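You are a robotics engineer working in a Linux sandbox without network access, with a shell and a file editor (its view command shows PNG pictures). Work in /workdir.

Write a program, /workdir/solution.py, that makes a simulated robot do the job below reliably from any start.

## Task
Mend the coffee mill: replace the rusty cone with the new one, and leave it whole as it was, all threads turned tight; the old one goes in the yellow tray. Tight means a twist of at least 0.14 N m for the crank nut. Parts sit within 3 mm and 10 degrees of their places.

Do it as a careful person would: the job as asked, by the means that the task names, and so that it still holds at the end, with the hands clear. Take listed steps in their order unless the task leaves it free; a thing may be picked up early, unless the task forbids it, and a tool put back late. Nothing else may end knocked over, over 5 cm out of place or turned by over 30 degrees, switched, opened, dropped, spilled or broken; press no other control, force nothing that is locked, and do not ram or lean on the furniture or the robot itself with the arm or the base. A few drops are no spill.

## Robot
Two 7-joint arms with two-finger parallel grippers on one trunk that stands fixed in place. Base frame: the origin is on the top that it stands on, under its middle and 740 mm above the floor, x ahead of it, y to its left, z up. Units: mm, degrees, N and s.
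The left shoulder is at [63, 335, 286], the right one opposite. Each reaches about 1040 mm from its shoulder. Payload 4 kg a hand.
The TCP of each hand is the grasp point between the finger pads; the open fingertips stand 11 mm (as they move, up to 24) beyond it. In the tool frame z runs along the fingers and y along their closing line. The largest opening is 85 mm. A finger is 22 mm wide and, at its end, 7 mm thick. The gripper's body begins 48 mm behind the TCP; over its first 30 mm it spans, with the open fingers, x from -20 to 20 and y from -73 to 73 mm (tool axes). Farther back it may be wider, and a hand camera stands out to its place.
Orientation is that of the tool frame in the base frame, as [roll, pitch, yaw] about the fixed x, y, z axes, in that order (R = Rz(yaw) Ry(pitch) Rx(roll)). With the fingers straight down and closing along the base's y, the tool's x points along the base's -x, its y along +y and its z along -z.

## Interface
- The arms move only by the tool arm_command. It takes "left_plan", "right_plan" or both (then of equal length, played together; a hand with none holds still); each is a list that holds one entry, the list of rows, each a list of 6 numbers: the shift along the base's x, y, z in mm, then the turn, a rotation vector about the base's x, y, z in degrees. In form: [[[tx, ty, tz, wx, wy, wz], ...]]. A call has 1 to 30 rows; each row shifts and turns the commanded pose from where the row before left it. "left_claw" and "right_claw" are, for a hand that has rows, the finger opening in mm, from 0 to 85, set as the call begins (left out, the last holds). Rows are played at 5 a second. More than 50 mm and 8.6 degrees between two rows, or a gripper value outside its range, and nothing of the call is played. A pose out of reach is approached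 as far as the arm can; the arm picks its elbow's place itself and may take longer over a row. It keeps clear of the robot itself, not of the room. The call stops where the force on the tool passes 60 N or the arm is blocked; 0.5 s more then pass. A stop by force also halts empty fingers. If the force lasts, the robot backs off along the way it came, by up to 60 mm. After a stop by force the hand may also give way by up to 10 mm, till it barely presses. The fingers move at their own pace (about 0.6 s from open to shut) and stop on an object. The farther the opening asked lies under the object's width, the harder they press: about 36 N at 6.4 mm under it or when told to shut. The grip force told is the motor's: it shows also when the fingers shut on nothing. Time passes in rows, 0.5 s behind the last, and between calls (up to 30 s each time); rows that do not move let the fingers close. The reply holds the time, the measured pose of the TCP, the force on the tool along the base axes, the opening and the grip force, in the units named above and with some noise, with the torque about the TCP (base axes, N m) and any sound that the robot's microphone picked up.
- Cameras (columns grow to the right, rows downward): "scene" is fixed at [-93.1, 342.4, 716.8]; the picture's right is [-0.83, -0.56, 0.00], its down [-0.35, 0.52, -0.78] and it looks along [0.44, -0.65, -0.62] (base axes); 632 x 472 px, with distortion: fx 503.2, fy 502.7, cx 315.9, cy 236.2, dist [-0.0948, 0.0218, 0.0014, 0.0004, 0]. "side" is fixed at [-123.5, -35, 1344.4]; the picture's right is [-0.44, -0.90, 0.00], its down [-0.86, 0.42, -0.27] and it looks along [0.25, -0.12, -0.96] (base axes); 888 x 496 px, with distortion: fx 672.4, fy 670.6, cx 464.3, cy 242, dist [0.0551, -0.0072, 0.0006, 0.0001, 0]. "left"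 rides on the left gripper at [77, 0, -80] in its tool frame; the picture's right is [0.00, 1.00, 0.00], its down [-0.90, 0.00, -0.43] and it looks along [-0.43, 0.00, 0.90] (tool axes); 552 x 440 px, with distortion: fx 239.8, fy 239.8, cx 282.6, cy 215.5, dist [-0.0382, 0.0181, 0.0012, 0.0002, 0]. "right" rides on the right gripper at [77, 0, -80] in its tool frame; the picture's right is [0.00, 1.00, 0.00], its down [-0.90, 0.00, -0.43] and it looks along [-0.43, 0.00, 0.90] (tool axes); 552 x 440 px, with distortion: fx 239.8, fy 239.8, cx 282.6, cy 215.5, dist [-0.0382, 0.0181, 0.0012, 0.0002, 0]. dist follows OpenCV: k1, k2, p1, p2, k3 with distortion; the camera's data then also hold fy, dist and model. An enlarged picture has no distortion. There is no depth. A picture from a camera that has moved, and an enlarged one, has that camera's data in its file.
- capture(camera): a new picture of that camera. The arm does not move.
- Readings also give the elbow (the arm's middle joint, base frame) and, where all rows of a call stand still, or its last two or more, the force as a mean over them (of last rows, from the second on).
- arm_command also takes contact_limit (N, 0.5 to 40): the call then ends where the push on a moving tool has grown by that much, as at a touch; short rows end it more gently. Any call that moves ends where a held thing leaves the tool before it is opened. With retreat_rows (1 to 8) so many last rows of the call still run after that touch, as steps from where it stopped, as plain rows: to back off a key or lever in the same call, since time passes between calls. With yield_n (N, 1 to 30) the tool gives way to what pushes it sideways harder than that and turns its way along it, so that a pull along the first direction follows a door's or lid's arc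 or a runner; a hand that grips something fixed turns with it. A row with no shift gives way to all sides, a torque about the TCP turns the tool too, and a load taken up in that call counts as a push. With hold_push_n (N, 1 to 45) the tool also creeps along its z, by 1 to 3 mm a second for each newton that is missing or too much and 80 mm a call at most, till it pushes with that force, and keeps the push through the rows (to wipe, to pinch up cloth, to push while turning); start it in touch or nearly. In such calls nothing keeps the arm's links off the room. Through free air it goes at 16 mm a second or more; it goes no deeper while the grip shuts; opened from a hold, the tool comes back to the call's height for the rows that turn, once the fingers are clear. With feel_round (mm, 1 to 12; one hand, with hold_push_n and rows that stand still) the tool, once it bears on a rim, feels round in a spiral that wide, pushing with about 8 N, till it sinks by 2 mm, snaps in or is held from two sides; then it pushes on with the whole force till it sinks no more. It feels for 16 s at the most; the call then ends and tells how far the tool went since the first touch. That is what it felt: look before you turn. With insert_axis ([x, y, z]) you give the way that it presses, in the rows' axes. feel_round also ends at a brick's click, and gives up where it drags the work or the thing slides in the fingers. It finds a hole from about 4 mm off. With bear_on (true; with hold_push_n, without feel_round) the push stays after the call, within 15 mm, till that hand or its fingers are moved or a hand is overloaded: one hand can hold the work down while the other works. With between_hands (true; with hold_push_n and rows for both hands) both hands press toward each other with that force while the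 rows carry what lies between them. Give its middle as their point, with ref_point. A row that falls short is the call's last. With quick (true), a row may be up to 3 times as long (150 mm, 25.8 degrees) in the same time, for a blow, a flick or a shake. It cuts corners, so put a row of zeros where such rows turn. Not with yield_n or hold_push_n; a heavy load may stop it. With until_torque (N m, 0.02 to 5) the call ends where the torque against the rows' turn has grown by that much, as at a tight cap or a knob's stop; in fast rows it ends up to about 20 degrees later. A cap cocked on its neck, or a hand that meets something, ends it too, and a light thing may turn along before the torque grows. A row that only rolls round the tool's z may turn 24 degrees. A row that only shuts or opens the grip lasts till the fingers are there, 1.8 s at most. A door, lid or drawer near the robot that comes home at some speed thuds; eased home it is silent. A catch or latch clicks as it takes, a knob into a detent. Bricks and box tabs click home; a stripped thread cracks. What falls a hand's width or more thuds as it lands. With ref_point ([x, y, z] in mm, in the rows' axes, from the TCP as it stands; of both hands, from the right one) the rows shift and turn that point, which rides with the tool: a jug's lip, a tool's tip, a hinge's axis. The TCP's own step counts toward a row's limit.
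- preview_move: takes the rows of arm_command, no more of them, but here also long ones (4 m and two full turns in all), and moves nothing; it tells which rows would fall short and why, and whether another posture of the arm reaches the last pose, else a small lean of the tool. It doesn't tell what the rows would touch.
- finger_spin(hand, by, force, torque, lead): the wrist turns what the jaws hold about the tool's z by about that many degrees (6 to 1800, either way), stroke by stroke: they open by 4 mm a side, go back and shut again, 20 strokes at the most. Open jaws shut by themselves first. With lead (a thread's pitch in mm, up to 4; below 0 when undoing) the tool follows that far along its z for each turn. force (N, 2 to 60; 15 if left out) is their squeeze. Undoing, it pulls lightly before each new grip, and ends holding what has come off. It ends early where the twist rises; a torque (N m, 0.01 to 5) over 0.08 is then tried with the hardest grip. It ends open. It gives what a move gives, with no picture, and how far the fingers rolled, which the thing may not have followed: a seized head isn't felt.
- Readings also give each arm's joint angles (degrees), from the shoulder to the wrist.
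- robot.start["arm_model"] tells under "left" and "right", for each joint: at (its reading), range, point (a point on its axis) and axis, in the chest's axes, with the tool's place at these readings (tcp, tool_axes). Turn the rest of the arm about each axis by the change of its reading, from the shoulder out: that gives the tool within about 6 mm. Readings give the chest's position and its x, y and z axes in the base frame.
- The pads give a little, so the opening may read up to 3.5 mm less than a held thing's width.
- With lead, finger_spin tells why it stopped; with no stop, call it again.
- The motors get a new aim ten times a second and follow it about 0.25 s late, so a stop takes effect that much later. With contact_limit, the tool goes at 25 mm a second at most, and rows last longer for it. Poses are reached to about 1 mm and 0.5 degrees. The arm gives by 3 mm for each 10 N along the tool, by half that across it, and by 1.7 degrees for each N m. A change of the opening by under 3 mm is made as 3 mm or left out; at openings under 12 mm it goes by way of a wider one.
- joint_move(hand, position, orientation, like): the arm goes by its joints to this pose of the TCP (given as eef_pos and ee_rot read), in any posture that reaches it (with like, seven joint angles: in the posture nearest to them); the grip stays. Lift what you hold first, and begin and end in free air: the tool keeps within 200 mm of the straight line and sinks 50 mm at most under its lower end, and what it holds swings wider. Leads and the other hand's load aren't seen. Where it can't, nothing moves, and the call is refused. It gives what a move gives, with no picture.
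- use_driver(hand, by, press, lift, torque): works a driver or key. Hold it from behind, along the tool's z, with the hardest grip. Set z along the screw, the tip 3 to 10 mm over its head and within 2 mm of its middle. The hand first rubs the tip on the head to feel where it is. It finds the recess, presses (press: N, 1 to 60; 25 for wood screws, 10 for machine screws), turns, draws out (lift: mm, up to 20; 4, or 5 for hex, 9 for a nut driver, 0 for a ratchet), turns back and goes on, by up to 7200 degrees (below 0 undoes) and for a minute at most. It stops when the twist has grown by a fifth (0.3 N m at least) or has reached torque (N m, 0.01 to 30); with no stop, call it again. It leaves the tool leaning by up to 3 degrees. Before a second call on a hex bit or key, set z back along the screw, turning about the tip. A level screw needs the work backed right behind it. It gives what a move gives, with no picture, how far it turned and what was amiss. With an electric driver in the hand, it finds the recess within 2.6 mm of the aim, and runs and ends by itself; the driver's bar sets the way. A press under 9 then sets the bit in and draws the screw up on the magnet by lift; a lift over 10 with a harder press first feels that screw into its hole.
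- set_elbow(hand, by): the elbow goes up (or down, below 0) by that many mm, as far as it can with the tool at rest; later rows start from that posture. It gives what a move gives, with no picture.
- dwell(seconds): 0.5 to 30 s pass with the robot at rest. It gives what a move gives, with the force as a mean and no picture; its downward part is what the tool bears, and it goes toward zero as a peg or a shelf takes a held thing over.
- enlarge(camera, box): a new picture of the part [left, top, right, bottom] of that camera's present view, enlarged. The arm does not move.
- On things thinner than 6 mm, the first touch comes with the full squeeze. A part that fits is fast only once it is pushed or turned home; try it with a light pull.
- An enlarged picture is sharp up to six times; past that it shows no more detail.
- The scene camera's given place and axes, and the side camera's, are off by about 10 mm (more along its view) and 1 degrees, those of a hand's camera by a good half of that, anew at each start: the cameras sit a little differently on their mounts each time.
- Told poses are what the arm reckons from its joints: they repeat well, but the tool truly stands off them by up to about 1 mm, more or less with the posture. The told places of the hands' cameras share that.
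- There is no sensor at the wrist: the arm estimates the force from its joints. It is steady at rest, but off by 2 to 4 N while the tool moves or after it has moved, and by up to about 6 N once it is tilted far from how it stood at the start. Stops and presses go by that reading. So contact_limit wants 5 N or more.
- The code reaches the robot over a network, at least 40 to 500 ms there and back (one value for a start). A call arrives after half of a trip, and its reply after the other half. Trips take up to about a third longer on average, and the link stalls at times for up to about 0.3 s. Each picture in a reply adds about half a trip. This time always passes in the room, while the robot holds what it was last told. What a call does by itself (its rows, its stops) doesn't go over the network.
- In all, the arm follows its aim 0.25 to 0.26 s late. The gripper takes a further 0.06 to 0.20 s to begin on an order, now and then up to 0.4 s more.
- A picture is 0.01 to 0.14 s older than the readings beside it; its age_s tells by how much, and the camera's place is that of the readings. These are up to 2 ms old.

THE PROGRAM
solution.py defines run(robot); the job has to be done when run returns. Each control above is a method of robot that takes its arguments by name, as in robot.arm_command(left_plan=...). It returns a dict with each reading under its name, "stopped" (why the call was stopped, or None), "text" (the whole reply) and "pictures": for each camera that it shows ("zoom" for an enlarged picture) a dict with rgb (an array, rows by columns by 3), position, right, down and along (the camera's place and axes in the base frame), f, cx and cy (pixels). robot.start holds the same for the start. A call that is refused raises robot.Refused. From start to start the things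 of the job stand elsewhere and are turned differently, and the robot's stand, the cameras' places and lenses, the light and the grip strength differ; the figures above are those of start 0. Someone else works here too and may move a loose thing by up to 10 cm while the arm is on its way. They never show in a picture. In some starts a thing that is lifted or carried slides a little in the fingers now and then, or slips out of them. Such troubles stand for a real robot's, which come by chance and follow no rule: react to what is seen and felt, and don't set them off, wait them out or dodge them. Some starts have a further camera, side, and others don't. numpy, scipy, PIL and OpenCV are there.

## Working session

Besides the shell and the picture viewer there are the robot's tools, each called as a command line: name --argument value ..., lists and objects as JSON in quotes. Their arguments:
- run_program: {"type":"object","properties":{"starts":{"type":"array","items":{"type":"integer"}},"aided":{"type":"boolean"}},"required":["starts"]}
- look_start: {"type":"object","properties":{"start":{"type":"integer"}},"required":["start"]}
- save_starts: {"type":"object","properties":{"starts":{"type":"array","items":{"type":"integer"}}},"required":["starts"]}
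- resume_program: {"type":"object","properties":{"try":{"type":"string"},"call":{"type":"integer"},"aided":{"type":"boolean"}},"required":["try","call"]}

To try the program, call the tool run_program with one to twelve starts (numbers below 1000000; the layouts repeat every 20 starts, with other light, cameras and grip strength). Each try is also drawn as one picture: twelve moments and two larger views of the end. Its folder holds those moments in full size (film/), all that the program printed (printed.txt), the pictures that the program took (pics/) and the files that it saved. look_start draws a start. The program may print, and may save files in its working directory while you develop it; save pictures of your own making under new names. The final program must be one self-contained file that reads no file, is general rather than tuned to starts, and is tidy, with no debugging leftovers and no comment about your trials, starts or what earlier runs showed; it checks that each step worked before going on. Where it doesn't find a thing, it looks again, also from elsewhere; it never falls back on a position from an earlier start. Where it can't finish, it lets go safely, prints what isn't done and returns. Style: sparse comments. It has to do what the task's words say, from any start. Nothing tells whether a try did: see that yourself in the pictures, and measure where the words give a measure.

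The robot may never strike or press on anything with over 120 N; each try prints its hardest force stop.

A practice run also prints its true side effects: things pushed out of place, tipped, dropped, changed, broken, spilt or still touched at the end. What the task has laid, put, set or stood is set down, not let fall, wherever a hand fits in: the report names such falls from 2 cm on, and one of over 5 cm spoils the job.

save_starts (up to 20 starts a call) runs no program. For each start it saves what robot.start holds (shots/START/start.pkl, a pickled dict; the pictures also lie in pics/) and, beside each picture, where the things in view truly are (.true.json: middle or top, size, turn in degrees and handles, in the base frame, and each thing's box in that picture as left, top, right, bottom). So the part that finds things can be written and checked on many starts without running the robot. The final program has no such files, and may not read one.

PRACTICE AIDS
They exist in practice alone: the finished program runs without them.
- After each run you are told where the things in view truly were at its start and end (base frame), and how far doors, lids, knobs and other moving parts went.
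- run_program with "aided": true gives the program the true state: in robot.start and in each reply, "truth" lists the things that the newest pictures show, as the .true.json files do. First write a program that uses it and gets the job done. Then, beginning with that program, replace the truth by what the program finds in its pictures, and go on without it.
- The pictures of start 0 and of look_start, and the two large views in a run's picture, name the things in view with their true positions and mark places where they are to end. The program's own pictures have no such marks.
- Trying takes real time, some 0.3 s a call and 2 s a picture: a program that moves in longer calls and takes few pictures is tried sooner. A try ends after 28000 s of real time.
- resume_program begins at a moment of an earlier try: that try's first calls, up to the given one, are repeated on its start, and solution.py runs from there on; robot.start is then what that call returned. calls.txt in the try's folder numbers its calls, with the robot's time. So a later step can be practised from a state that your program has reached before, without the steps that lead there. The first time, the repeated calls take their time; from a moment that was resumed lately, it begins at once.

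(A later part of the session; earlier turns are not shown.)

```bash
cd /workdir && sed -n 1,345p src/f_job.py
```

```text
# ---------------------------------------------------------------- the job

CARRY, HOVER, SWEEP = 195.0, 70.0, 190.0
AREA = ((450, 0), (250, 330), (250, -330), (60, 170), (60, -170), (450, 300), (450, -300))
LIKELY, SURE = 0.34, 0.5
STRETCH = 1.12  # the most strain with which a part is reached for

Plan = namedtuple("Plan", "arm grasp target pose")


class Job:
    def __init__(self, robot):
        readings = dict(robot.start)
        self.arms = [Arm(robot, readings, name) for name in ("left", "right")]
        self.room = Room([arm.shoulder for arm in self.arms])
        lit = (-2.5, 1.0)
        self.mill = Thing("mill", joined((MILL, standing()), (SHAFT, standing())), 180,
                          np.vstack([square(47, 47, 50.5), square(35, 35, RIM)]), [lit, (0.3, 1.4), (-0.15, 0.3)])
        self.tray = Thing("tray", TRAY, 180, square(30, 24, TRAY_FLOOR), [lit, (0.04, 0.35), (0.2, 1.1)], TRAY_WALLS)
        skirt = np.vstack([ring(12.3, 8, n=6), ring(6.7, 31, n=4)])
        self.rusty = Part("rusty cone", CONE, 40, skirt, [(-3, 0.2), (0.1, 0.6), (0.0, 0.28)], standing(z=50), 11.5 * Z)
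        self.new = Part("new cone", CONE, 40, skirt, [(-2.5, 1.3), (-0.1, 0.12), (-0.1, 0.1)], standing(z=50), 11.5 * Z)
        self.bar = Part("bridge bar", BAR, 180, grid((-42, -30, -18, 18, 30, 42), [0], [9]),
                        [(-3, -0.2), (-0.06, 0.14), (-0.08, 0.1)], standing(z=RIM), 6 * Z)
        self.crank = Part("crank", CRANK, 360, ring(5, 33, KNOB_X, n=6), [lit, (0.08, 0.35), (0.08, 0.36)],
                          standing(z=102, yaw=-90), (45, 0, 17))
        self.nut = Part("crank nut", NUT, 0, ring(9, 13, n=8), [lit, (0.06, 0.42), (0.2, 0.9)],
                        standing(z=NUT_LOOSE), 10.8 * Z)
        self.nut.seat = standing(z=NUT_TIGHT)
        self.things = [self.mill, self.tray, self.rusty, self.new, self.bar, self.crank, self.nut]
        self.whole = [self.new, self.bar, self.crank, self.nut]
        self.mounted = [self.rusty, self.bar, self.nut]
        self.fallen = {}  # parts yet to be picked up, each with the height of the stack that hinders it
        self.arm, self.barred, self.troubles = None, [], 0
        self.studied = self.tight = self.stopping = False

    # what stands where

    @property
    def holder(self):
        return next((arm for arm in self.arms if arm.part), None)

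    def around(self, *without):
        held = [arm.part for arm in self.arms]
        return [(thing.body, thing.pose) for thing in self.things
                if thing.pose is not None and thing not in without and thing not in held]

    def screens(self, thing, T):
        """What may hide the thing if it stands at T."""
        held = [(arm.part.body, arm.pose @ arm.held) for arm in self.arms if arm.part not in (None, thing)]
        if thing is self.mill:
            return held + [(part.body, T @ part.seat) for part in self.mounted]
        return held + self.around(thing)

    def note(self, thing, T):
        if thing.period == 180 and thing.pose is not None:
            spin = bearing((inverse(T) @ thing.pose)[:, 0])
            T = T @ standing(yaw=spin - wrap(spin, 90 if thing is self.mill else 180))
        if thing.views:
            T = shifted(T, -Z * min(apply(T, thing.hull)[:, 2].min(), 0))
        thing.pose, thing.lost = T, False
        if thing is self.mill:
            for part in self.mounted:
                part.pose = T @ part.seat

    def hidden(self, arm, view):
        """The pixels that the robot itself and its load take up."""
        load = pieces(arm.part.shape, arm.pose @ arm.held) if arm.part else []
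        links = [link for other in self.arms for link in other.links()[:2 if other is arm else 4]]
        links = [link for link in links if apply(inverse(view.pose), link)[:, 2].min() > 30]
        return view.stencil(pieces(*view.screens[0]) + load + links, grow=round(view.f / 80))

    def map_room(self, arm, view):
        hidden = self.hidden(arm, view)
        sure = self.around(*(thing for thing in self.things if thing.lost))
        known = view.stencil([p for item in sure for p in pieces(*item)], grow=round(view.f / 35))
        self.room.carve(view, (bare_table(view, hidden) | known) & ~hidden)
        for centre, radius, height in [(np.zeros(2), 56, 135), (np.zeros(2), 26, 700),
                                       *[(other.shoulder, 52, 700) for other in self.arms]]:
            self.room.block(centre, radius, height)

    # finding things

    def examine(self, arm, thing, T, reach):
        """Fit a thing that rests near T to a close-up. Gives how well it fits, and its pose."""
        view = arm.see(apply(T, thing.shape.bulk), reach + 4)
        screens = self.screens(thing, T)
        blur = max(0.7, thing.shape.radius / 60)
        shifts = grid(span(reach, blur), span(reach, blur), [0])
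        spins = [T @ standing(yaw=a) for a in yaws(thing, 5)] if thing.round else [
            frame(T[:3, 3], turn(Z * a) @ T[:3, :3]) for a in span(reach, 2)]
        scores = np.array([scan(view, thing.shape, S, shifts, blur, screens) for S in spins])
        i, j = np.unravel_index(scores.argmax(), scores.shape)
        T = fit([view], thing.shape, shifted(spins[i], shifts[j]), (2, 2, 0.3 * (thing is self.mill), 0, 0, 3), 2, screens)
        return self.quality(view, thing, T), T

    def quality(self, view, thing, T):
        screens = self.screens(thing, T)
        share, length = agreement([view], thing.shape, T, screens)
        return share * min(1.0, length / (2.5 * thing.shape.radius), 0.3 + 2 * colour_share(view, thing, T, screens))

    def pick_out(self, arm, view, thing, centre, reach):
        """Look for the thing in a wide view. Gives how well the best find fits, and its pose."""
        blur = 1.6 if thing.shape.radius < 40 else 3.0
        cells = grid(span(reach, 1.2 * blur), span(reach, 1.2 * blur), [0]) + (*centre[:2], 0)
        cells = cells[view.covers(view.project(cells), -20)]
        rests = [standing(yaw=a) for a in yaws(thing, 20 if thing.round else 5)]
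        best = 0.0, None
        for T in spot(view, thing, cells, rests, blur, bare_table(view, self.hidden(arm, view)), count=5):
            best = max(best, self.examine(arm, thing, T, 4), key=lambda found: found[0])
            if best[0] > SURE:
                break
        return best

    def search(self, thing):
        """Look for an upright thing from one side after another, first round the place where it was last."""
        print(f"Looking for the {thing.name}.")
        last, eyes = [] if thing.pose is None else [thing.pose[:2, 3]] * 3, []
        for place in [*last, *AREA]:
            arm = self.go_and_see(np.array([*place, 0.0]), 380, eyes)
            if arm:
                view = arm.see_all(sharp=True)
                quality, T = self.pick_out(arm, view, thing, place, 200)
                if quality > LIKELY + 0.05:
                    self.note(thing, T)
                    self.map_room(arm, view)
                    return
        raise Beyond(f"the {thing.name} is not to be seen")

    def sight(self, arm, part):
        view = arm.see_all(sharp=True)
        self.map_room(arm, view)
        explained = [view.stencil(pieces(thing.shape, thing.pose), 3) & view.coloured(thing)
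                     for thing in self.things[1:] if thing is not part]
        return Sight(view, part, self.around(part), self.hidden(arm, view), np.any(explained, 0))

    def hunt(self, part):
        """Look for a part that may lie any way up, from several sides of one place after another."""
        print(f"Looking for the {part.name}.")
        if part in self.mounted:
            self.mounted.remove(part)
        hints = np.array([self.mill.pose @ standing(z=z, yaw=a) for z in range(50, 126, 3) for a in yaws(part, 5)])
        last = apply(part.pose, part.shape.middle)[:2]
        for place, looks in [(last, 6), *[(place, 3) for place in AREA]]:
            hunt, eyes = Hunt(part, self.room, self.around(part)), []
            centre = aim = np.array([*place, 60.0 * (np.linalg.norm(place - self.mill.pose[:2, 3]) < 80)])
            for needed in (np.inf, 1.2, 0.84, 0.78, 0.72, 0.68)[:looks]:
                arm = self.go_and_see(aim, 250 if looks > 3 else 330, eyes)
                if not arm:
                    continue
                score, T = hunt.add(self.sight(arm, part), centre, hints)
                if score > needed:
                    return self.found(part, T, [sight.view for sight in hunt.sights])
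                aim = apply(T, part.shape.middle) if score > 0.62 else centre
        raise Beyond(f"the {part.name} is not to be seen")

    def found(self, part, T, views):
        part.views = views
        self.note(part, T)
        seat = inverse(self.mill.pose) @ T
        if np.hypot(*apply(seat, 8 * Z)[:2]) < 6 and lean(seat) < 25 and seat[2, 3] < SHAFT_TOP:
            part.seat = standing(z=seat[2, 3], yaw=bearing(seat[:, 0])) if lean(seat) < 9 else seat
            part.views = []
            self.mounted.append(part)
            self.note(self.mill, self.mill.pose)

    def look_again(self, arm, thing):
        """Check where a thing lies before it is touched."""
        if thing.views:
            view, screens = arm.see(apply(thing.pose, thing.shape.bulk)), self.screens(thing, thing.pose)
            T = fit([*thing.views, view], thing.shape, thing.pose, (1, 1, 1, 3, 3, 3), 2, screens, pivot=thing.shape.middle)
            share, length = agreement([view], thing.shape, T, screens)
            there = share > LIKELY - 0.06 or length < 2 * thing.shape.radius
        else:
            quality, T = self.examine(arm, thing, thing.pose, 6)
            there = quality > LIKELY
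        if not there:
            thing.lost = True
            raise Hindered(f"the {thing.name} was not where it had been")
        self.note(thing, T)

    def check_hold(self, arm):
        """Measure how the part lies in the fingers. Tells whether it lies about as it was thought to."""
        part, T = arm.part, arm.pose @ arm.held
        view = arm.see(apply(T, part.shape.bulk), 9)
        pivot = arm.grasp.middle
        about = frame(apply(T, pivot), arm.pose[:3, :3])
        shifts = grid(span(8, 0.7), [0], span(8, 0.7))
        starts = [T]
        for pitch in span(24, 6):
            S = nudge(T, np.array([0, 0, 0, 0, pitch, 0]), about)
            moves = shifts @ about[:3, :3].T
            starts.append(shifted(S, moves[scan(view, part.shape, S, moves, 0.7).argmax()]))
        starts = [T] + sorted(starts[1:], key=lambda S: -agreement([view], part.shape, S, slack=0.7)[0])[:3]
        spread = (1.0, 0.3, 0.7, 0.4, 1.5, 0.6)
        fits = [fit([view], part.shape, S, spread, 1.5, axes=about, pivot=pivot) for S in starts]
        slides = [(np.linalg.norm(apply(S, pivot) - apply(T, pivot)), askew(S, T)) for S in fits]
        S = fits[np.argmax([agreement([view], part.shape, S)[0] for S in fits] - np.dot(slides, (0.013, 0.005)))]
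        # One picture tells little along the line of sight, and a part that slides goes down.
        seen, ray = apply(S, pivot) - apply(T, pivot), unit(apply(T, pivot) - view.eye)
        leeway = 0.4 * np.eye(3) + np.outer(Z, Z) * (0.3 + 4 * np.linalg.norm(np.cross(seen, ray)) ** 2)
        slide = leeway @ np.linalg.solve(leeway + 0.1 * np.eye(3) + 6 * np.outer(ray, ray), seen)
        arm.held = inverse(arm.pose) @ shifted(S, slide - seen)
        return np.linalg.norm(slide) < 5 and askew(S, T) < 9

    # moving about

    def cost(self, arm, poses, opening, known, backs=(0, 30, HOVER), prior=0.0, slide=0.0, most=1.0):
        """What speaks against each tool pose and the straight way to it. Of many poses, only the likeliest are tried."""
        strain = np.max([arm.strain(backed(poses, by)) for by in backs], 0)
        total = prior + 10 * strain.clip(0) ** 3 + 30 * (strain > 1) + INFEASIBLE * (strain > most)
        total += 8 * (self.arm not in (None, arm))
        for T in self.barred:
            total += 20 * (np.linalg.norm((poses - T)[:, :3] * [200, 200, 200, 1], axis=(1, 2)) < 110)
        order = np.argsort(total)
        tried, total[order[100:]] = order[:100][total[order[:100]] < INFEASIBLE], INFEASIBLE
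        if len(tried):
            coarse, fine = (np.vstack([hand_points(opening, detail) - Z * by + slide * (by > 0) for by in backs])
                            for detail in (False, len(poses) <= 24))
            total[tried] += self.room.crowding(poses[tried], coarse) + squeeze(poses[tried], fine, known)
        return total

    def park(self, arm):
        goal = arm.from_polar(HOME, 80 * arm.side, 450, 0, 0, 0)
        if apart(arm.pose, goal) > 40:
            self.route(arm, goal)

    def route(self, arm, goal, claw=None):
        """Up, across and down, by a way that clears everything; a part is carried low."""
        arm.loosen()
        arm.aim = start = arm.pose
        points = hand_points(claw or round(arm.opening))
        if arm.part:
            points = np.vstack([points, apply(arm.held, arm.part.points)])
        ways, roofs = [], {berth: self.room.roof(self.around(), berth) for berth in (4, 2, 0)}
        for bulge in (0, -40, 50, -80, 100, -130):
            level = arm.swing(goal, bulge)
            for berth, floor in product(roofs, [42] if arm.part else [42, 160]):
                across = self.room.arch(level, points, roofs[berth].clip(floor))
                risk = 20 * self.room.trespass(across, points).max() - 40 * berth - 1.3 * floor
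                ways.append((across[:, 2, 3].max() + abs(bulge) + risk, [start, *across, goal]))
        for _, way in sorted(ways, key=lambda item: item[0]):
            path = paced(way, 32 if arm.part else 45)
            if arm.reaches(path):
                arm.follow(path, claw)
                arm.balks = 0
                return arm.raise_elbow()
        arm.balks += 1
        if arm.balks % 2 == 0:
            arm.unwind()
        self.barred += [goal] * arm.balks
        raise Hindered(f"the {arm.name} arm has no clear way")

    def travel(self, arm, goal, claw=None):
        for other in self.arms:
            if other is not arm:
                self.park(other)
        self.route(arm, goal, claw)

    def go_and_see(self, point, distance, eyes):
        """Aim a hand's camera at the point, from a side that differs from the earlier `eyes`. Gives the arm, or None."""
        poses = np.array([tool((0, 0, 0), yaw, tilt) for yaw in range(0, 360, 15) for tilt in (0, 15, 30, 45)])
        poses[:, :3, 3] = point - poses[:, :3, :3] @ apply(CAMERA, Z * distance)
        lenses = (poses @ CAMERA)[:, :3, 3]
        seen = sum(14 * np.exp(-(np.linalg.norm(lenses - eye, axis=1) / (0.45 * distance)) ** 2) for eye in eyes)
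        arms = [self.holder] if self.holder else self.arms
        costs = np.array([self.cost(arm, poses, 85, self.around(), (0, -20), seen) for arm in arms])
        i, j = np.unravel_index(costs.argmin(), costs.shape)
        if costs[i, j] >= INFEASIBLE:
            return None
        eyes.append(lenses[j])
        try:
            self.travel(arms[i], poses[j], None if arms[i].part else 85)
        except Bumped:
            raise
        except Hindered:
            return None
        return arms[i]

    # choosing a grasp and a place

    def free_spots(self, part, lying):
        """Poses on bare table near the mill, within easy reach of the working arm, and their costs."""
        gaps = self.room.gaps(self.around(part) + [(CRANK, self.mill.pose @ self.crank.home)])
        places = grid(span(420, 20), span(420, 20), [0]) + self.mill.pose[:3, 3] * [1, 1, 0]
        away = np.linalg.norm(places - self.mill.pose[:3, 3], axis=1)
        reach = np.linalg.norm((places - self.arm.shoulder)[:, :2], axis=1)
        cell = self.room.index(places)
        keep = (away > 140) & (reach > 290) & (reach < 610) & (gaps[cell] > 30) & (places[:, 0] > 115)
        spins = np.array([standing(yaw=a) @ lying for a in range(0, 360, 20)])
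        poses = np.repeat(spins[None], keep.sum(), 0)
        poses[..., :3, 3] += places[keep, None]
        poses = poses.reshape(-1, 4, 4)
        gap = gaps[self.room.index(swept(poses, part.points[::3]))].min(1)
        cost = away / 40 + ((reach - 450) / 110) ** 2 + ((140 - self.room.inland[cell]).clip(0) / 25) ** 2
        cost = np.repeat(cost[keep], len(spins)) + ((62 - gap).clip(0) / 10) ** 2
        return poses[gap > 15], cost[gap > 15]

    def places(self, part, target, lying):
        """The poses in which the part may be let go there, and their costs."""
        if target == "aside":
            return self.free_spots(part, lying)
        if target == "tray":
            return np.array([self.tray.pose @ standing(z=TRAY_FLOOR, yaw=a) @ lying for a in range(0, 360, 15)]), 0.0
        spins = np.arange(0, 360, part.period or 15)
        poses = np.array([self.mill.pose @ part.home @ standing(yaw=a) for a in spins])
        return poses, (spins > 0) * (0.0 if part.round else 18.0)

    def sequel(self, part, poses):
        """For a part let go in each of these poses, what speaks against taking it up again from the side of its top."""
        R = poses[0, :3, :3]
        top = turn(between(R @ part.ends[COMPASS.query(-R[2])[1]], -Z)) @ R[:, 2]
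        yaw, tilt = (bearing(R[:, 0]), 0) if top[2] > 0.95 else (bearing(-top), 42)
        again = poses @ inverse(poses[0]) @ backed(tool(apply(poses[0], plain_grasp(part, 0).middle), yaw, tilt), 25)
        costs = []
        for side in (0, 180):
            T = again @ standing(yaw=side)
            fitting = self.mill.pose @ part.home @ plain_grasp(part, side).way
            useless = part.period == 360 and not tilt and self.arm.strain(fitting[None])[0] > 0.95
            costs.append(10 * self.arm.strain(T).clip(0) ** 4 + self.room.crowding(T, palm_points(40, 40)) + 30 * useless)
        return np.min(costs, 0).clip(max=30)

    def grasps(self, part, hovering=None):
        """The ways to take the part, with a first guess of their costs: (cost, arm, grasp)."""
        if self.holder:
            way, grasp = inverse(self.holder.held), self.holder.grasp
            return [(0.0, self.holder, grasp._replace(way=way, plain=grasp.plain and lean(way) > 171))]
        if part in self.mounted:
            ways = [(0.0, plain_grasp(part, yaw)) for yaw in range(0, 360, 15 if part.round else 180)]
        else:
            ways = loose_grasps(part, self.around(part), self.room)
        poses, options = np.array([part.pose @ grasp.way for _, grasp in ways]).reshape(-1, 4, 4), []
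        for arm in [self.arm] if part in self.mounted else self.arms:
            for (cost, grasp), T, strain in zip(ways, poses, arm.strain(poses)):
                if strain < STRETCH:
                    cost += (180 - lean(T)) / 6 + 10 * max(strain, 0) ** 3 + 8 * (arm is not self.arm)
                    if hovering:
                        change = askew(T, arm.pose) if arm is hovering else 180
                        cost += change / 10 if change < 25 else 30
                    options.append((cost, arm, grasp))
        return options

    def pick_cost(self, arm, part, grasp):
```

```bash
cd /workdir && sed -n 395,815p src/f_job.py
```

```text
    # taking and putting

    def take(self, part):
        base = self.mill if part in self.mounted else part
        arm, grasp, _, _ = self.plan(part)
        self.travel(arm, backed(part.pose @ grasp.way, HOVER), grasp.opening)
        self.look_again(arm, base)
        taker, grasp, _, _ = self.plan(part, arm)
        goal = part.pose @ grasp.way
        if taker is not arm or askew(goal, arm.pose) > 25 or not arm.reaches([goal]):
            self.barred.append(backed(arm.aim, -HOVER))
            raise Hindered(f"the {part.name} calls for another grasp")
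        arm.line(backed(goal, HOVER), claw=grasp.opening)
        arm.settle(backed(goal, 28))
        self.look_again(arm, base)
        if part.round and not part.views:
            goal = shifted(goal, apply(part.pose, grasp.middle) - apply(goal @ inverse(grasp.way), grasp.middle))
        else:
            goal = part.pose @ grasp.way
        goal = shifted(goal, Z * max(1.1 - apply(goal, finger_points(grasp.opening, 7))[:, 2].min(), 0))
        arm.settle(backed(goal, 28))
        arm.feel(goal, 10)
        if (goal - arm.pose)[:3, 3] @ goal[:3, 2] > 2.3:
            self.give_up(arm, part, grasp, f"the fingers met something on the way to the {part.name}")
        arm.settle(goal)
        arm.grip(0)
        if not -4 < arm.opening - grasp.width < 2.5:
            arm.grip(grasp.opening)
            self.give_up(arm, part, grasp, f"the fingers did not close on the {part.name}")
        self.lift(arm, part, grasp)

    def give_up(self, arm, part, grasp, why):
        part.tried.append((grasp.kind, lean(part.pose)))
        self.barred.append(arm.aim)
        arm.line(backed(arm.aim, HOVER), 15)
        raise Hindered(why)

    def lift(self, arm, part, grasp):
        held, start, mounted = inverse(arm.pose) @ part.pose, arm.aim, part in self.mounted
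        arm.part, arm.grasp, arm.held = part, grasp, shifted(held, -Y * apply(held, grasp.middle)[1])
        if mounted:
            self.mounted.remove(part)
            stuck = arm.feel(shifted(start, Z * (SHAFT_TOP + 8 - part.pose[2, 3])), 12)
        else:
            stuck = part.views and arm.feel(backed(start, 55), 14)
        if stuck:
            arm.feel(start, 7)
            arm.release(grasp.opening)
            self.mounted += [part] * mounted
            self.give_up(arm, part, grasp, f"the {part.name} sticks")
        if not grasp.plain:
            part.tried.append((grasp.kind, lean(part.pose)))
        self.fallen.pop(part, None)
        part.views = []

    def spot_is_free(self, arm, T):
        view = arm.see_all()
        hidden = self.hidden(arm, view)
        points = (apply(T, arm.part.points)[::2, None] + ring(14, 0, n=6)).reshape(-1, 3) * [1, 1, 0]
        points = points[view.pick(~ndimage.binary_dilation(hidden, iterations=8), points)]
        taken = points[~view.pick(plain_pixels(view, 1.8), points)]
        if len(taken) <= 0.1 * len(points) + 2:
            return True
        self.room.block(taken.mean(0), 30, 50)
        return False

    def set_down(self, arm, T, target):
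        part = arm.part
        self.travel(arm, shifted(T @ inverse(arm.held), Z * HOVER))
        if target == "tray":
            before = self.tray.pose
            self.look_again(arm, self.tray)
            T = shifted(T, (self.tray.pose - before)[:3, 3])
        elif not self.spot_is_free(arm, T):
            raise Hindered("the spot is taken")
        arm.line(shifted(T @ inverse(arm.held), Z * 35))
        if not self.check_hold(arm):
            raise Hindered(f"the {part.name} has shifted in the fingers")
        floor = TRAY_FLOOR * (target == "tray")
        calm = lean(T @ inverse(part.rest)) < 4 and T[2, 3] < floor + 4
        goal = T @ inverse(arm.held)
        arm.line(shifted(goal, Z * 30))
        arm.feel(shifted(goal, -Z * (4 if calm else 0)), 6)
        if arm.pose[2, 3] > goal[2, 3] + 4:
            part.misses += 1
            if part.misses < 2:
                arm.line(shifted(goal, Z * HOVER))
                if target == "aside":
                    self.room.block(T[:3, 3], 35, 30)
                raise Hindered(f"the {part.name} touched down too soon")
            calm = False
        arm.release(round(arm.grasp.width + (15 if calm and target == "aside" else 8)))
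        part.pose, part.lost = shifted(T, Z * calm * (floor + part.rest[2, 3] - T[2, 3])), not calm
        part.misses = 0
        self.progress()
        if slide_off(arm.aim).any():
            arm.line(shifted(arm.aim, slide_off(arm.aim)), 4)
        arm.line(backed(arm.aim, HOVER), 45 if calm else 8)
        if calm:
            self.look_again(arm, part)

    def set_on_mill(self, arm, T):
        part = arm.part
        seat = inverse(self.mill.pose) @ T
        self.travel(arm, raised(T @ inverse(arm.held), CARRY))
        self.look_again(arm, self.mill)
        T = self.mill.pose @ seat
        above = shifted(T, Z * (SHAFT_TOP + 5 - T[2, 3]) + heading(137 * part.misses) * min(0.4 * part.misses, 1.2))
        arm.line(shifted(above @ inverse(arm.held), Z * 7))
        if not self.check_hold(arm):
            raise Hindered(f"the {part.name} has shifted in the fingers")
        arm.settle(above @ inverse(arm.held))
        goal = shifted(arm.aim, Z * (T[2, 3] - above[2, 3] - 3))
        for push in (lambda: arm.feel(goal, 7), lambda: arm.feel(goal, 11),
                     lambda: arm.play([arm.aim] * 2, hold_push_n=8, feel_round=3)):
            push()
            short = (arm.pose @ arm.held)[2, 3] - T[2, 3]
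            if short < (2 if part is self.nut else 4):
                break
        else:
            part.misses += 1
            arm.feel(shifted(arm.aim, Z * (above[2, 3] - T[2, 3] - short + 5)), 15)
            raise Hindered(f"the {part.name} stopped {short:.0f} mm short of its seat")
        arm.release(round(arm.grasp.width + 15))
        part.pose, part.seat, part.misses = T, seat, 0
        self.mounted.append(part)
        self.progress()
        arm.line(backed(arm.aim, HOVER))
        if self.examine(arm, part, T, 2)[0] < LIKELY - 0.1:
            part.lost = True
            raise Hindered(f"the {part.name} is not to be seen on its seat")

    # the nut

    def nut_grasp(self, roll):
        return plain_grasp(self.nut, bearing(self.mill.pose[:3, 3] - self.arm.shoulder) + roll)

    def on_nut(self, roll):
        return standing(*self.nut.pose[:3, 3]) @ self.nut_grasp(roll).way

    def set_nut(self, height):
        self.nut.seat = standing(z=height)
        self.nut.pose = self.mill.pose @ self.nut.seat

    def reach_for_nut(self):
        """Check the mill's place, put the open fingers round the nut, and measure how high it stands."""
        arm, nut = self.arm, self.nut
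        self.travel(arm, backed(self.on_nut(0), 50), NUT_OPENING)
        self.look_again(arm, self.mill)
        arm.settle(backed(self.on_nut(0), 22))
        view = arm.see(apply(nut.pose, NUT.bulk), 10)
        rises = span(7, 0.3)[:, None] * Z
        T = shifted(nut.pose, rises[scan(view, NUT, nut.pose, rises, 0.5).argmax()])
        T = fit([view], NUT, T, (0.05, 0.3, 2, 0, 0, 0), 1.5, axes=arm.pose)
        if agreement([view], NUT, T)[0] < 0.25:
            nut.lost = True
            raise Hindered("the nut is not on the shaft")
        self.set_nut(T[2, 3] - self.mill.pose[2, 3])
        if arm.feel(self.on_nut(0), 10):
            raise Hindered("the fingers met something on the way to the nut")
        return nut.seat[2, 3]

    def roll_to(self, roll, rise=0.0, step=23.0):
        arm = self.arm
        angle = roll - arm.stance()[5]
        n = int(abs(angle) / step) + 1
        arm.follow([frame(arm.aim[:3, 3] + Z * rise * t, turn(Z * angle * t) @ arm.aim[:3, :3])
                    for t in np.arange(1, n + 1) / n])

    def stroke(self):
        """Undo the nut by one sweep of the wrist, and keep hold of it. Gives the pose in which it was gripped."""
        arm, rise = self.arm, PITCH * SWEEP / 360
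        arm.grip(NUT_OPENING)
        self.roll_to(-SWEEP / 2)
        arm.settle(self.on_nut(-SWEEP / 2))
        arm.grip(0)
        if not -4 < arm.opening - self.nut_grasp(0).width < 2.5:
            raise Hindered("the fingers did not close on the nut")
        gripped = arm.pose
        self.roll_to(SWEEP / 2, rise, 20)
        self.set_nut(min(self.nut.seat[2, 3] + rise, NUT_LOOSE))
        return gripped

    def undo_nut(self):
        """Run the nut up its thread, watching that it follows, then try after each stroke whether it is free."""
        arm, self.tight = self.arm, False
        for _ in range(7):
            strokes = int((NUT_LOOSE - 0.5 - self.reach_for_nut()) / PITCH * 360 / SWEEP - 0.8)
            if strokes < 1:
                break
            for _ in range(min(strokes, 6)):
                self.stroke()
            arm.grip(NUT_OPENING)
            self.roll_to(0)
        else:
            raise Unfinished("the nut does not follow its thread")
        for _ in range(9):
            before, aim = self.stroke(), arm.aim
            arm.play([shifted(aim, Z * rise) for rise in (1, 2, 3, 4, 4)])
            if arm.pose[2, 3] > before[2, 3] + 2.3:
                self.set_nut(NUT_LOOSE)
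                self.nut.pose = shifted(self.nut.pose, (arm.pose - before)[:3, 3])
                return self.lift(arm, self.nut, self.nut_grasp(0))
            arm.line(aim)
        raise Hindered("the nut does not come off")

    def tighten_nut(self):
        """Turn the nut until it stands low and has twice borne a twist well above the one asked for."""
        arm, firm, torque = self.arm, 0, 2.5 * TIGHT
        height = self.reach_for_nut()
        for _ in range(10):
            self.roll_to(90)
            arm.settle(self.on_nut(90))
            by = np.clip(360 * (height - NUT_TIGHT + 0.7) / PITCH, 360, 900)
            stop = arm.call("finger_spin", hand=arm.name, by=float(by), lead=PITCH, force=30, torque=torque)["stopped"]
            arm.grip(NUT_OPENING)
            self.roll_to(0)
            before, height = height, self.reach_for_nut()
            low = height < NUT_TIGHT + 2.4
            firm = firm + 1 if low and "rose to the torque" in (stop or "") else 0
            if firm == 2:
                print(f"The nut stands at {height:.1f} mm and has borne {torque:.2f} N m.")
                self.tight = True
                return self.progress()
            if low and not firm and before < NUT_TIGHT + 1:
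                torque = max(0.8 * torque, 1.5 * TIGHT)
        raise Unfinished("the nut does not go tight")

    # the whole

    def survey(self):
        for arm in sorted(self.arms, key=lambda arm: -arm.pose[2, 3]):
            out, azimuth, _, *attitude = arm.polar(arm.aim)
            arm.follow(paced(arm.swing(arm.from_polar(HOME, azimuth, 450, *attitude))))
        for arm in self.arms:
            arm.follow(paced(arm.swing(tool((330, 170 * arm.side, 450), 0, 8))))
            arm.raise_elbow()
            arm.easy = [arm.read(what).tolist() for what in ("eef_pos", "ee_rot", "joint angles")]
        views = {}
        for arm in self.arms:
            if not (arm.calibrate() or arm.calibrate()):
                raise Unfinished(f"the {arm.name} camera does not show the fingers as it should")
            arm.white = table_colour(arm.see_all())
            views[arm] = arm.see_all(sharp=True)
        for thing in (self.mill, self.tray, self.new):
            best = 0.0, None
            for arm, view in views.items():
                if best[0] < SURE:
                    best = max(best, self.pick_out(arm, view, thing, (300, 0), 560), key=lambda found: found[0])
            if best[0] > LIKELY:
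                self.note(thing, best[1])
        if self.mill.pose is not None:
            self.find_crank(views.values())
        for arm, view in views.items():
            self.map_room(arm, view)
        for thing in (self.mill, self.tray, self.new):
            if thing.pose is None:
                self.search(thing)
        self.arm = min(self.arms, key=lambda arm: abs(np.linalg.norm((self.mill.pose[:3, 3] - arm.shoulder)[:2]) - 470))

    def find_crank(self, views):
        """See how the bar and the crank point. The mill's x is along the bar, its -y on the crank's side."""
        def best(part, angles):
            poses = [self.mill.pose @ standing(z=part.seat[2, 3], yaw=a) for a in angles]
            return max(poses, key=lambda T: sum(scan(view, part.shape, T, np.zeros((1, 3)), 1.5, screens)[0]
                                                + 0.2 * colour_share(view, part, T) for view in views))

        screens = [(NUT, self.nut.pose)]
        crank = fit(views, CRANK, best(self.crank, range(0, 360, 3)), (0, 0, 0, 0, 0, 3), 3, screens)
        screens.append((CRANK, crank))
        T = best(self.bar, (0, 90)) @ inverse(self.bar.seat)
        self.mill.pose = T @ standing(yaw=180 * (crank[:3, 0] @ T[:3, 1] > 0))
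        self.crank.home = self.crank.seat = inverse(self.mill.pose) @ crank
        self.mounted = [self.rusty, self.bar, self.crank, self.nut]
        self.note(self.mill, self.mill.pose)

    def study_mill(self):
        """Look at the whole mill from three sides, which also tells the camera's place more exactly."""
        arm, views = self.arm, []
        for roll in (-70, 70, 0):
            self.travel(arm, backed(self.on_nut(roll), 95), 85)
            self.look_again(arm, self.mill)
            if views and apart(first, self.mill.pose) > 5:
                raise Hindered("the mill has been moved")
            first = self.mill.pose
            views.append(arm.see(apply(self.mill.pose, ring(92, 60)), 5))
        self.find_crank(views)
        whole = joined((self.mill.shape, standing()), *[(part.shape, part.seat) for part in self.mounted[1:]])
        T, change = adjust([(view, whole, (), None) for view in views] + arm.pad_sights, self.mill.pose,
                           (2, 2, 0.5, 0, 0, 2), 2, mount_spread=(1, 1, 1, 0.3, 0.3, 0.3))
        arm.mount = arm.mount @ change
        self.note(self.mill, T)
        self.find_crank(views)
        self.studied = True

    def in_tray(self):
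        x, y, z = apply(inverse(self.tray.pose) @ self.rusty.pose, CONE.middle)
        return abs(x) < 44 and abs(y) < 37 and z < 30 and not any(arm.part is self.rusty for arm in self.arms)

    def due(self):
        """The part that is next to go on the mill, if the stack is right so far and nothing else comes first."""
        n = len(self.mounted)
        return self.whole[n] if n < 4 and self.mounted == self.whole[:n] and self.in_tray() else None

    def destination(self, part):
        if part is self.rusty:
            return "tray"
        ready = part is self.due() and all(other is part for other in self.fallen) and not self.stopping
        return "mill" if ready else "aside"

    def take_off(self):
        if self.mounted[-1] is self.nut:
            self.undo_nut()
        else:
            self.take(self.mounted[-1])

    def pick_up(self, part):
        """Get a fallen part back. Where it cannot be seen or reached, parts of the mill come off first."""
        if part in self.mounted or len(self.mounted) >= self.fallen[part]:
            return self.take_off()
        try:
            self.hunt(part) if part.lost else self.take(part)
        except Beyond as trouble:
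            if not self.mounted:
                raise
            print(f"Trouble: {trouble}.")
            part.lost, self.fallen[part] = True, len(self.mounted)

    def inspect(self):
        """A last look at the tray and at what lies in it."""
        arm = self.go_and_see(self.tray.pose[:3, 3], 200, [])
        if arm:
            self.look_again(arm, self.tray)
            self.look_again(arm, self.rusty)

    def step(self):
        """Do the one thing that is next. Tells whether the job is done."""
        holder = self.holder
        lost = next((thing for thing in self.things if thing.lost and thing not in self.fallen), None)
        if lost in (self.mill, self.tray):
            self.search(lost)
        elif not self.studied:
            self.study_mill()
        elif holder:
            _, _, target, T = self.plan(holder.part)
            self.set_on_mill(holder, T) if target == "mill" else self.set_down(holder, T, target)
        elif lost:
            self.hunt(lost)
            if lost in self.mounted and not lost.alike(lost.seat, lost.home, 3 + 5 * (lost is self.nut), 10):
                self.fallen[lost] = np.inf
        elif self.fallen:
            self.pick_up(list(self.fallen)[-1])
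        elif self.mounted != self.whole[:len(self.mounted)]:
            self.take_off()
        elif not self.in_tray():
            self.take(self.rusty)
        elif self.due():
            self.take(self.due())
        elif not self.tight:
            self.tighten_nut()
        else:
            self.inspect()
            return True
        return False

    def progress(self):
        self.barred, self.troubles = [], 0

    def mend(self):
        self.survey()
        for _ in range(110):
            try:
                if self.step():
                    return
            except Dropped as drop:
                arm, part = drop.args
                print(f"Trouble: the {part.name} slipped out of the fingers.")
                part.lost, self.fallen[part] = True, np.inf
                arm.grip(arm.grasp.opening)
                arm.play(paced([arm.aim, backed(arm.aim, 45)], 20))
            except Bumped as trouble:
                print(f"Trouble: {trouble}.")
                self.troubles += 4
                self.barred += [trouble.goal] * 3
                self.mill.lost = self.tray.lost = True
            except Hindered as trouble:
                print(f"Trouble: {trouble}.")
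                self.troubles += 1
            if self.troubles > 12:
                break
        raise Unfinished("too much went wrong")

    def undone(self):
        tasks = [] if self.studied and self.in_tray() else ["put the rusty cone in the tray"]
        tasks += [f"fit the {part.name}" for n, part in enumerate(self.whole, 1) if self.mounted[:n] != self.whole[:n]]
        return tasks + ["tighten the nut"] * (not self.tight)

    def withdraw(self, arm):
        """Set down whatever is still held, and take the hand away."""
        for _ in range(3):
            with suppress(Hindered, Dropped, Unfinished):
                if arm.part:
                    _, _, target, T = self.plan(arm.part)
                    self.set_down(arm, T, target)
        held, arm.part = arm.part, None
        if held:
            arm.feel(shifted(arm.aim, -Z * arm.aim[2, 3]), 6)
        arm.loosen()
        arm.play(paced([arm.aim, raised(backed(arm.aim, 40), 240)]))


def run(robot):
    job = Job(robot)
    try:
        job.mend()
        print("The mill is mended.")
    except (Unfinished, Hindered, robot.Refused) as trouble:
        print(f"Stopping, as {trouble}. Not done: {', '.join(job.undone()) or 'the last check'}.")
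    job.stopping = True
    for arm in job.arms:
        job.withdraw(arm)
```

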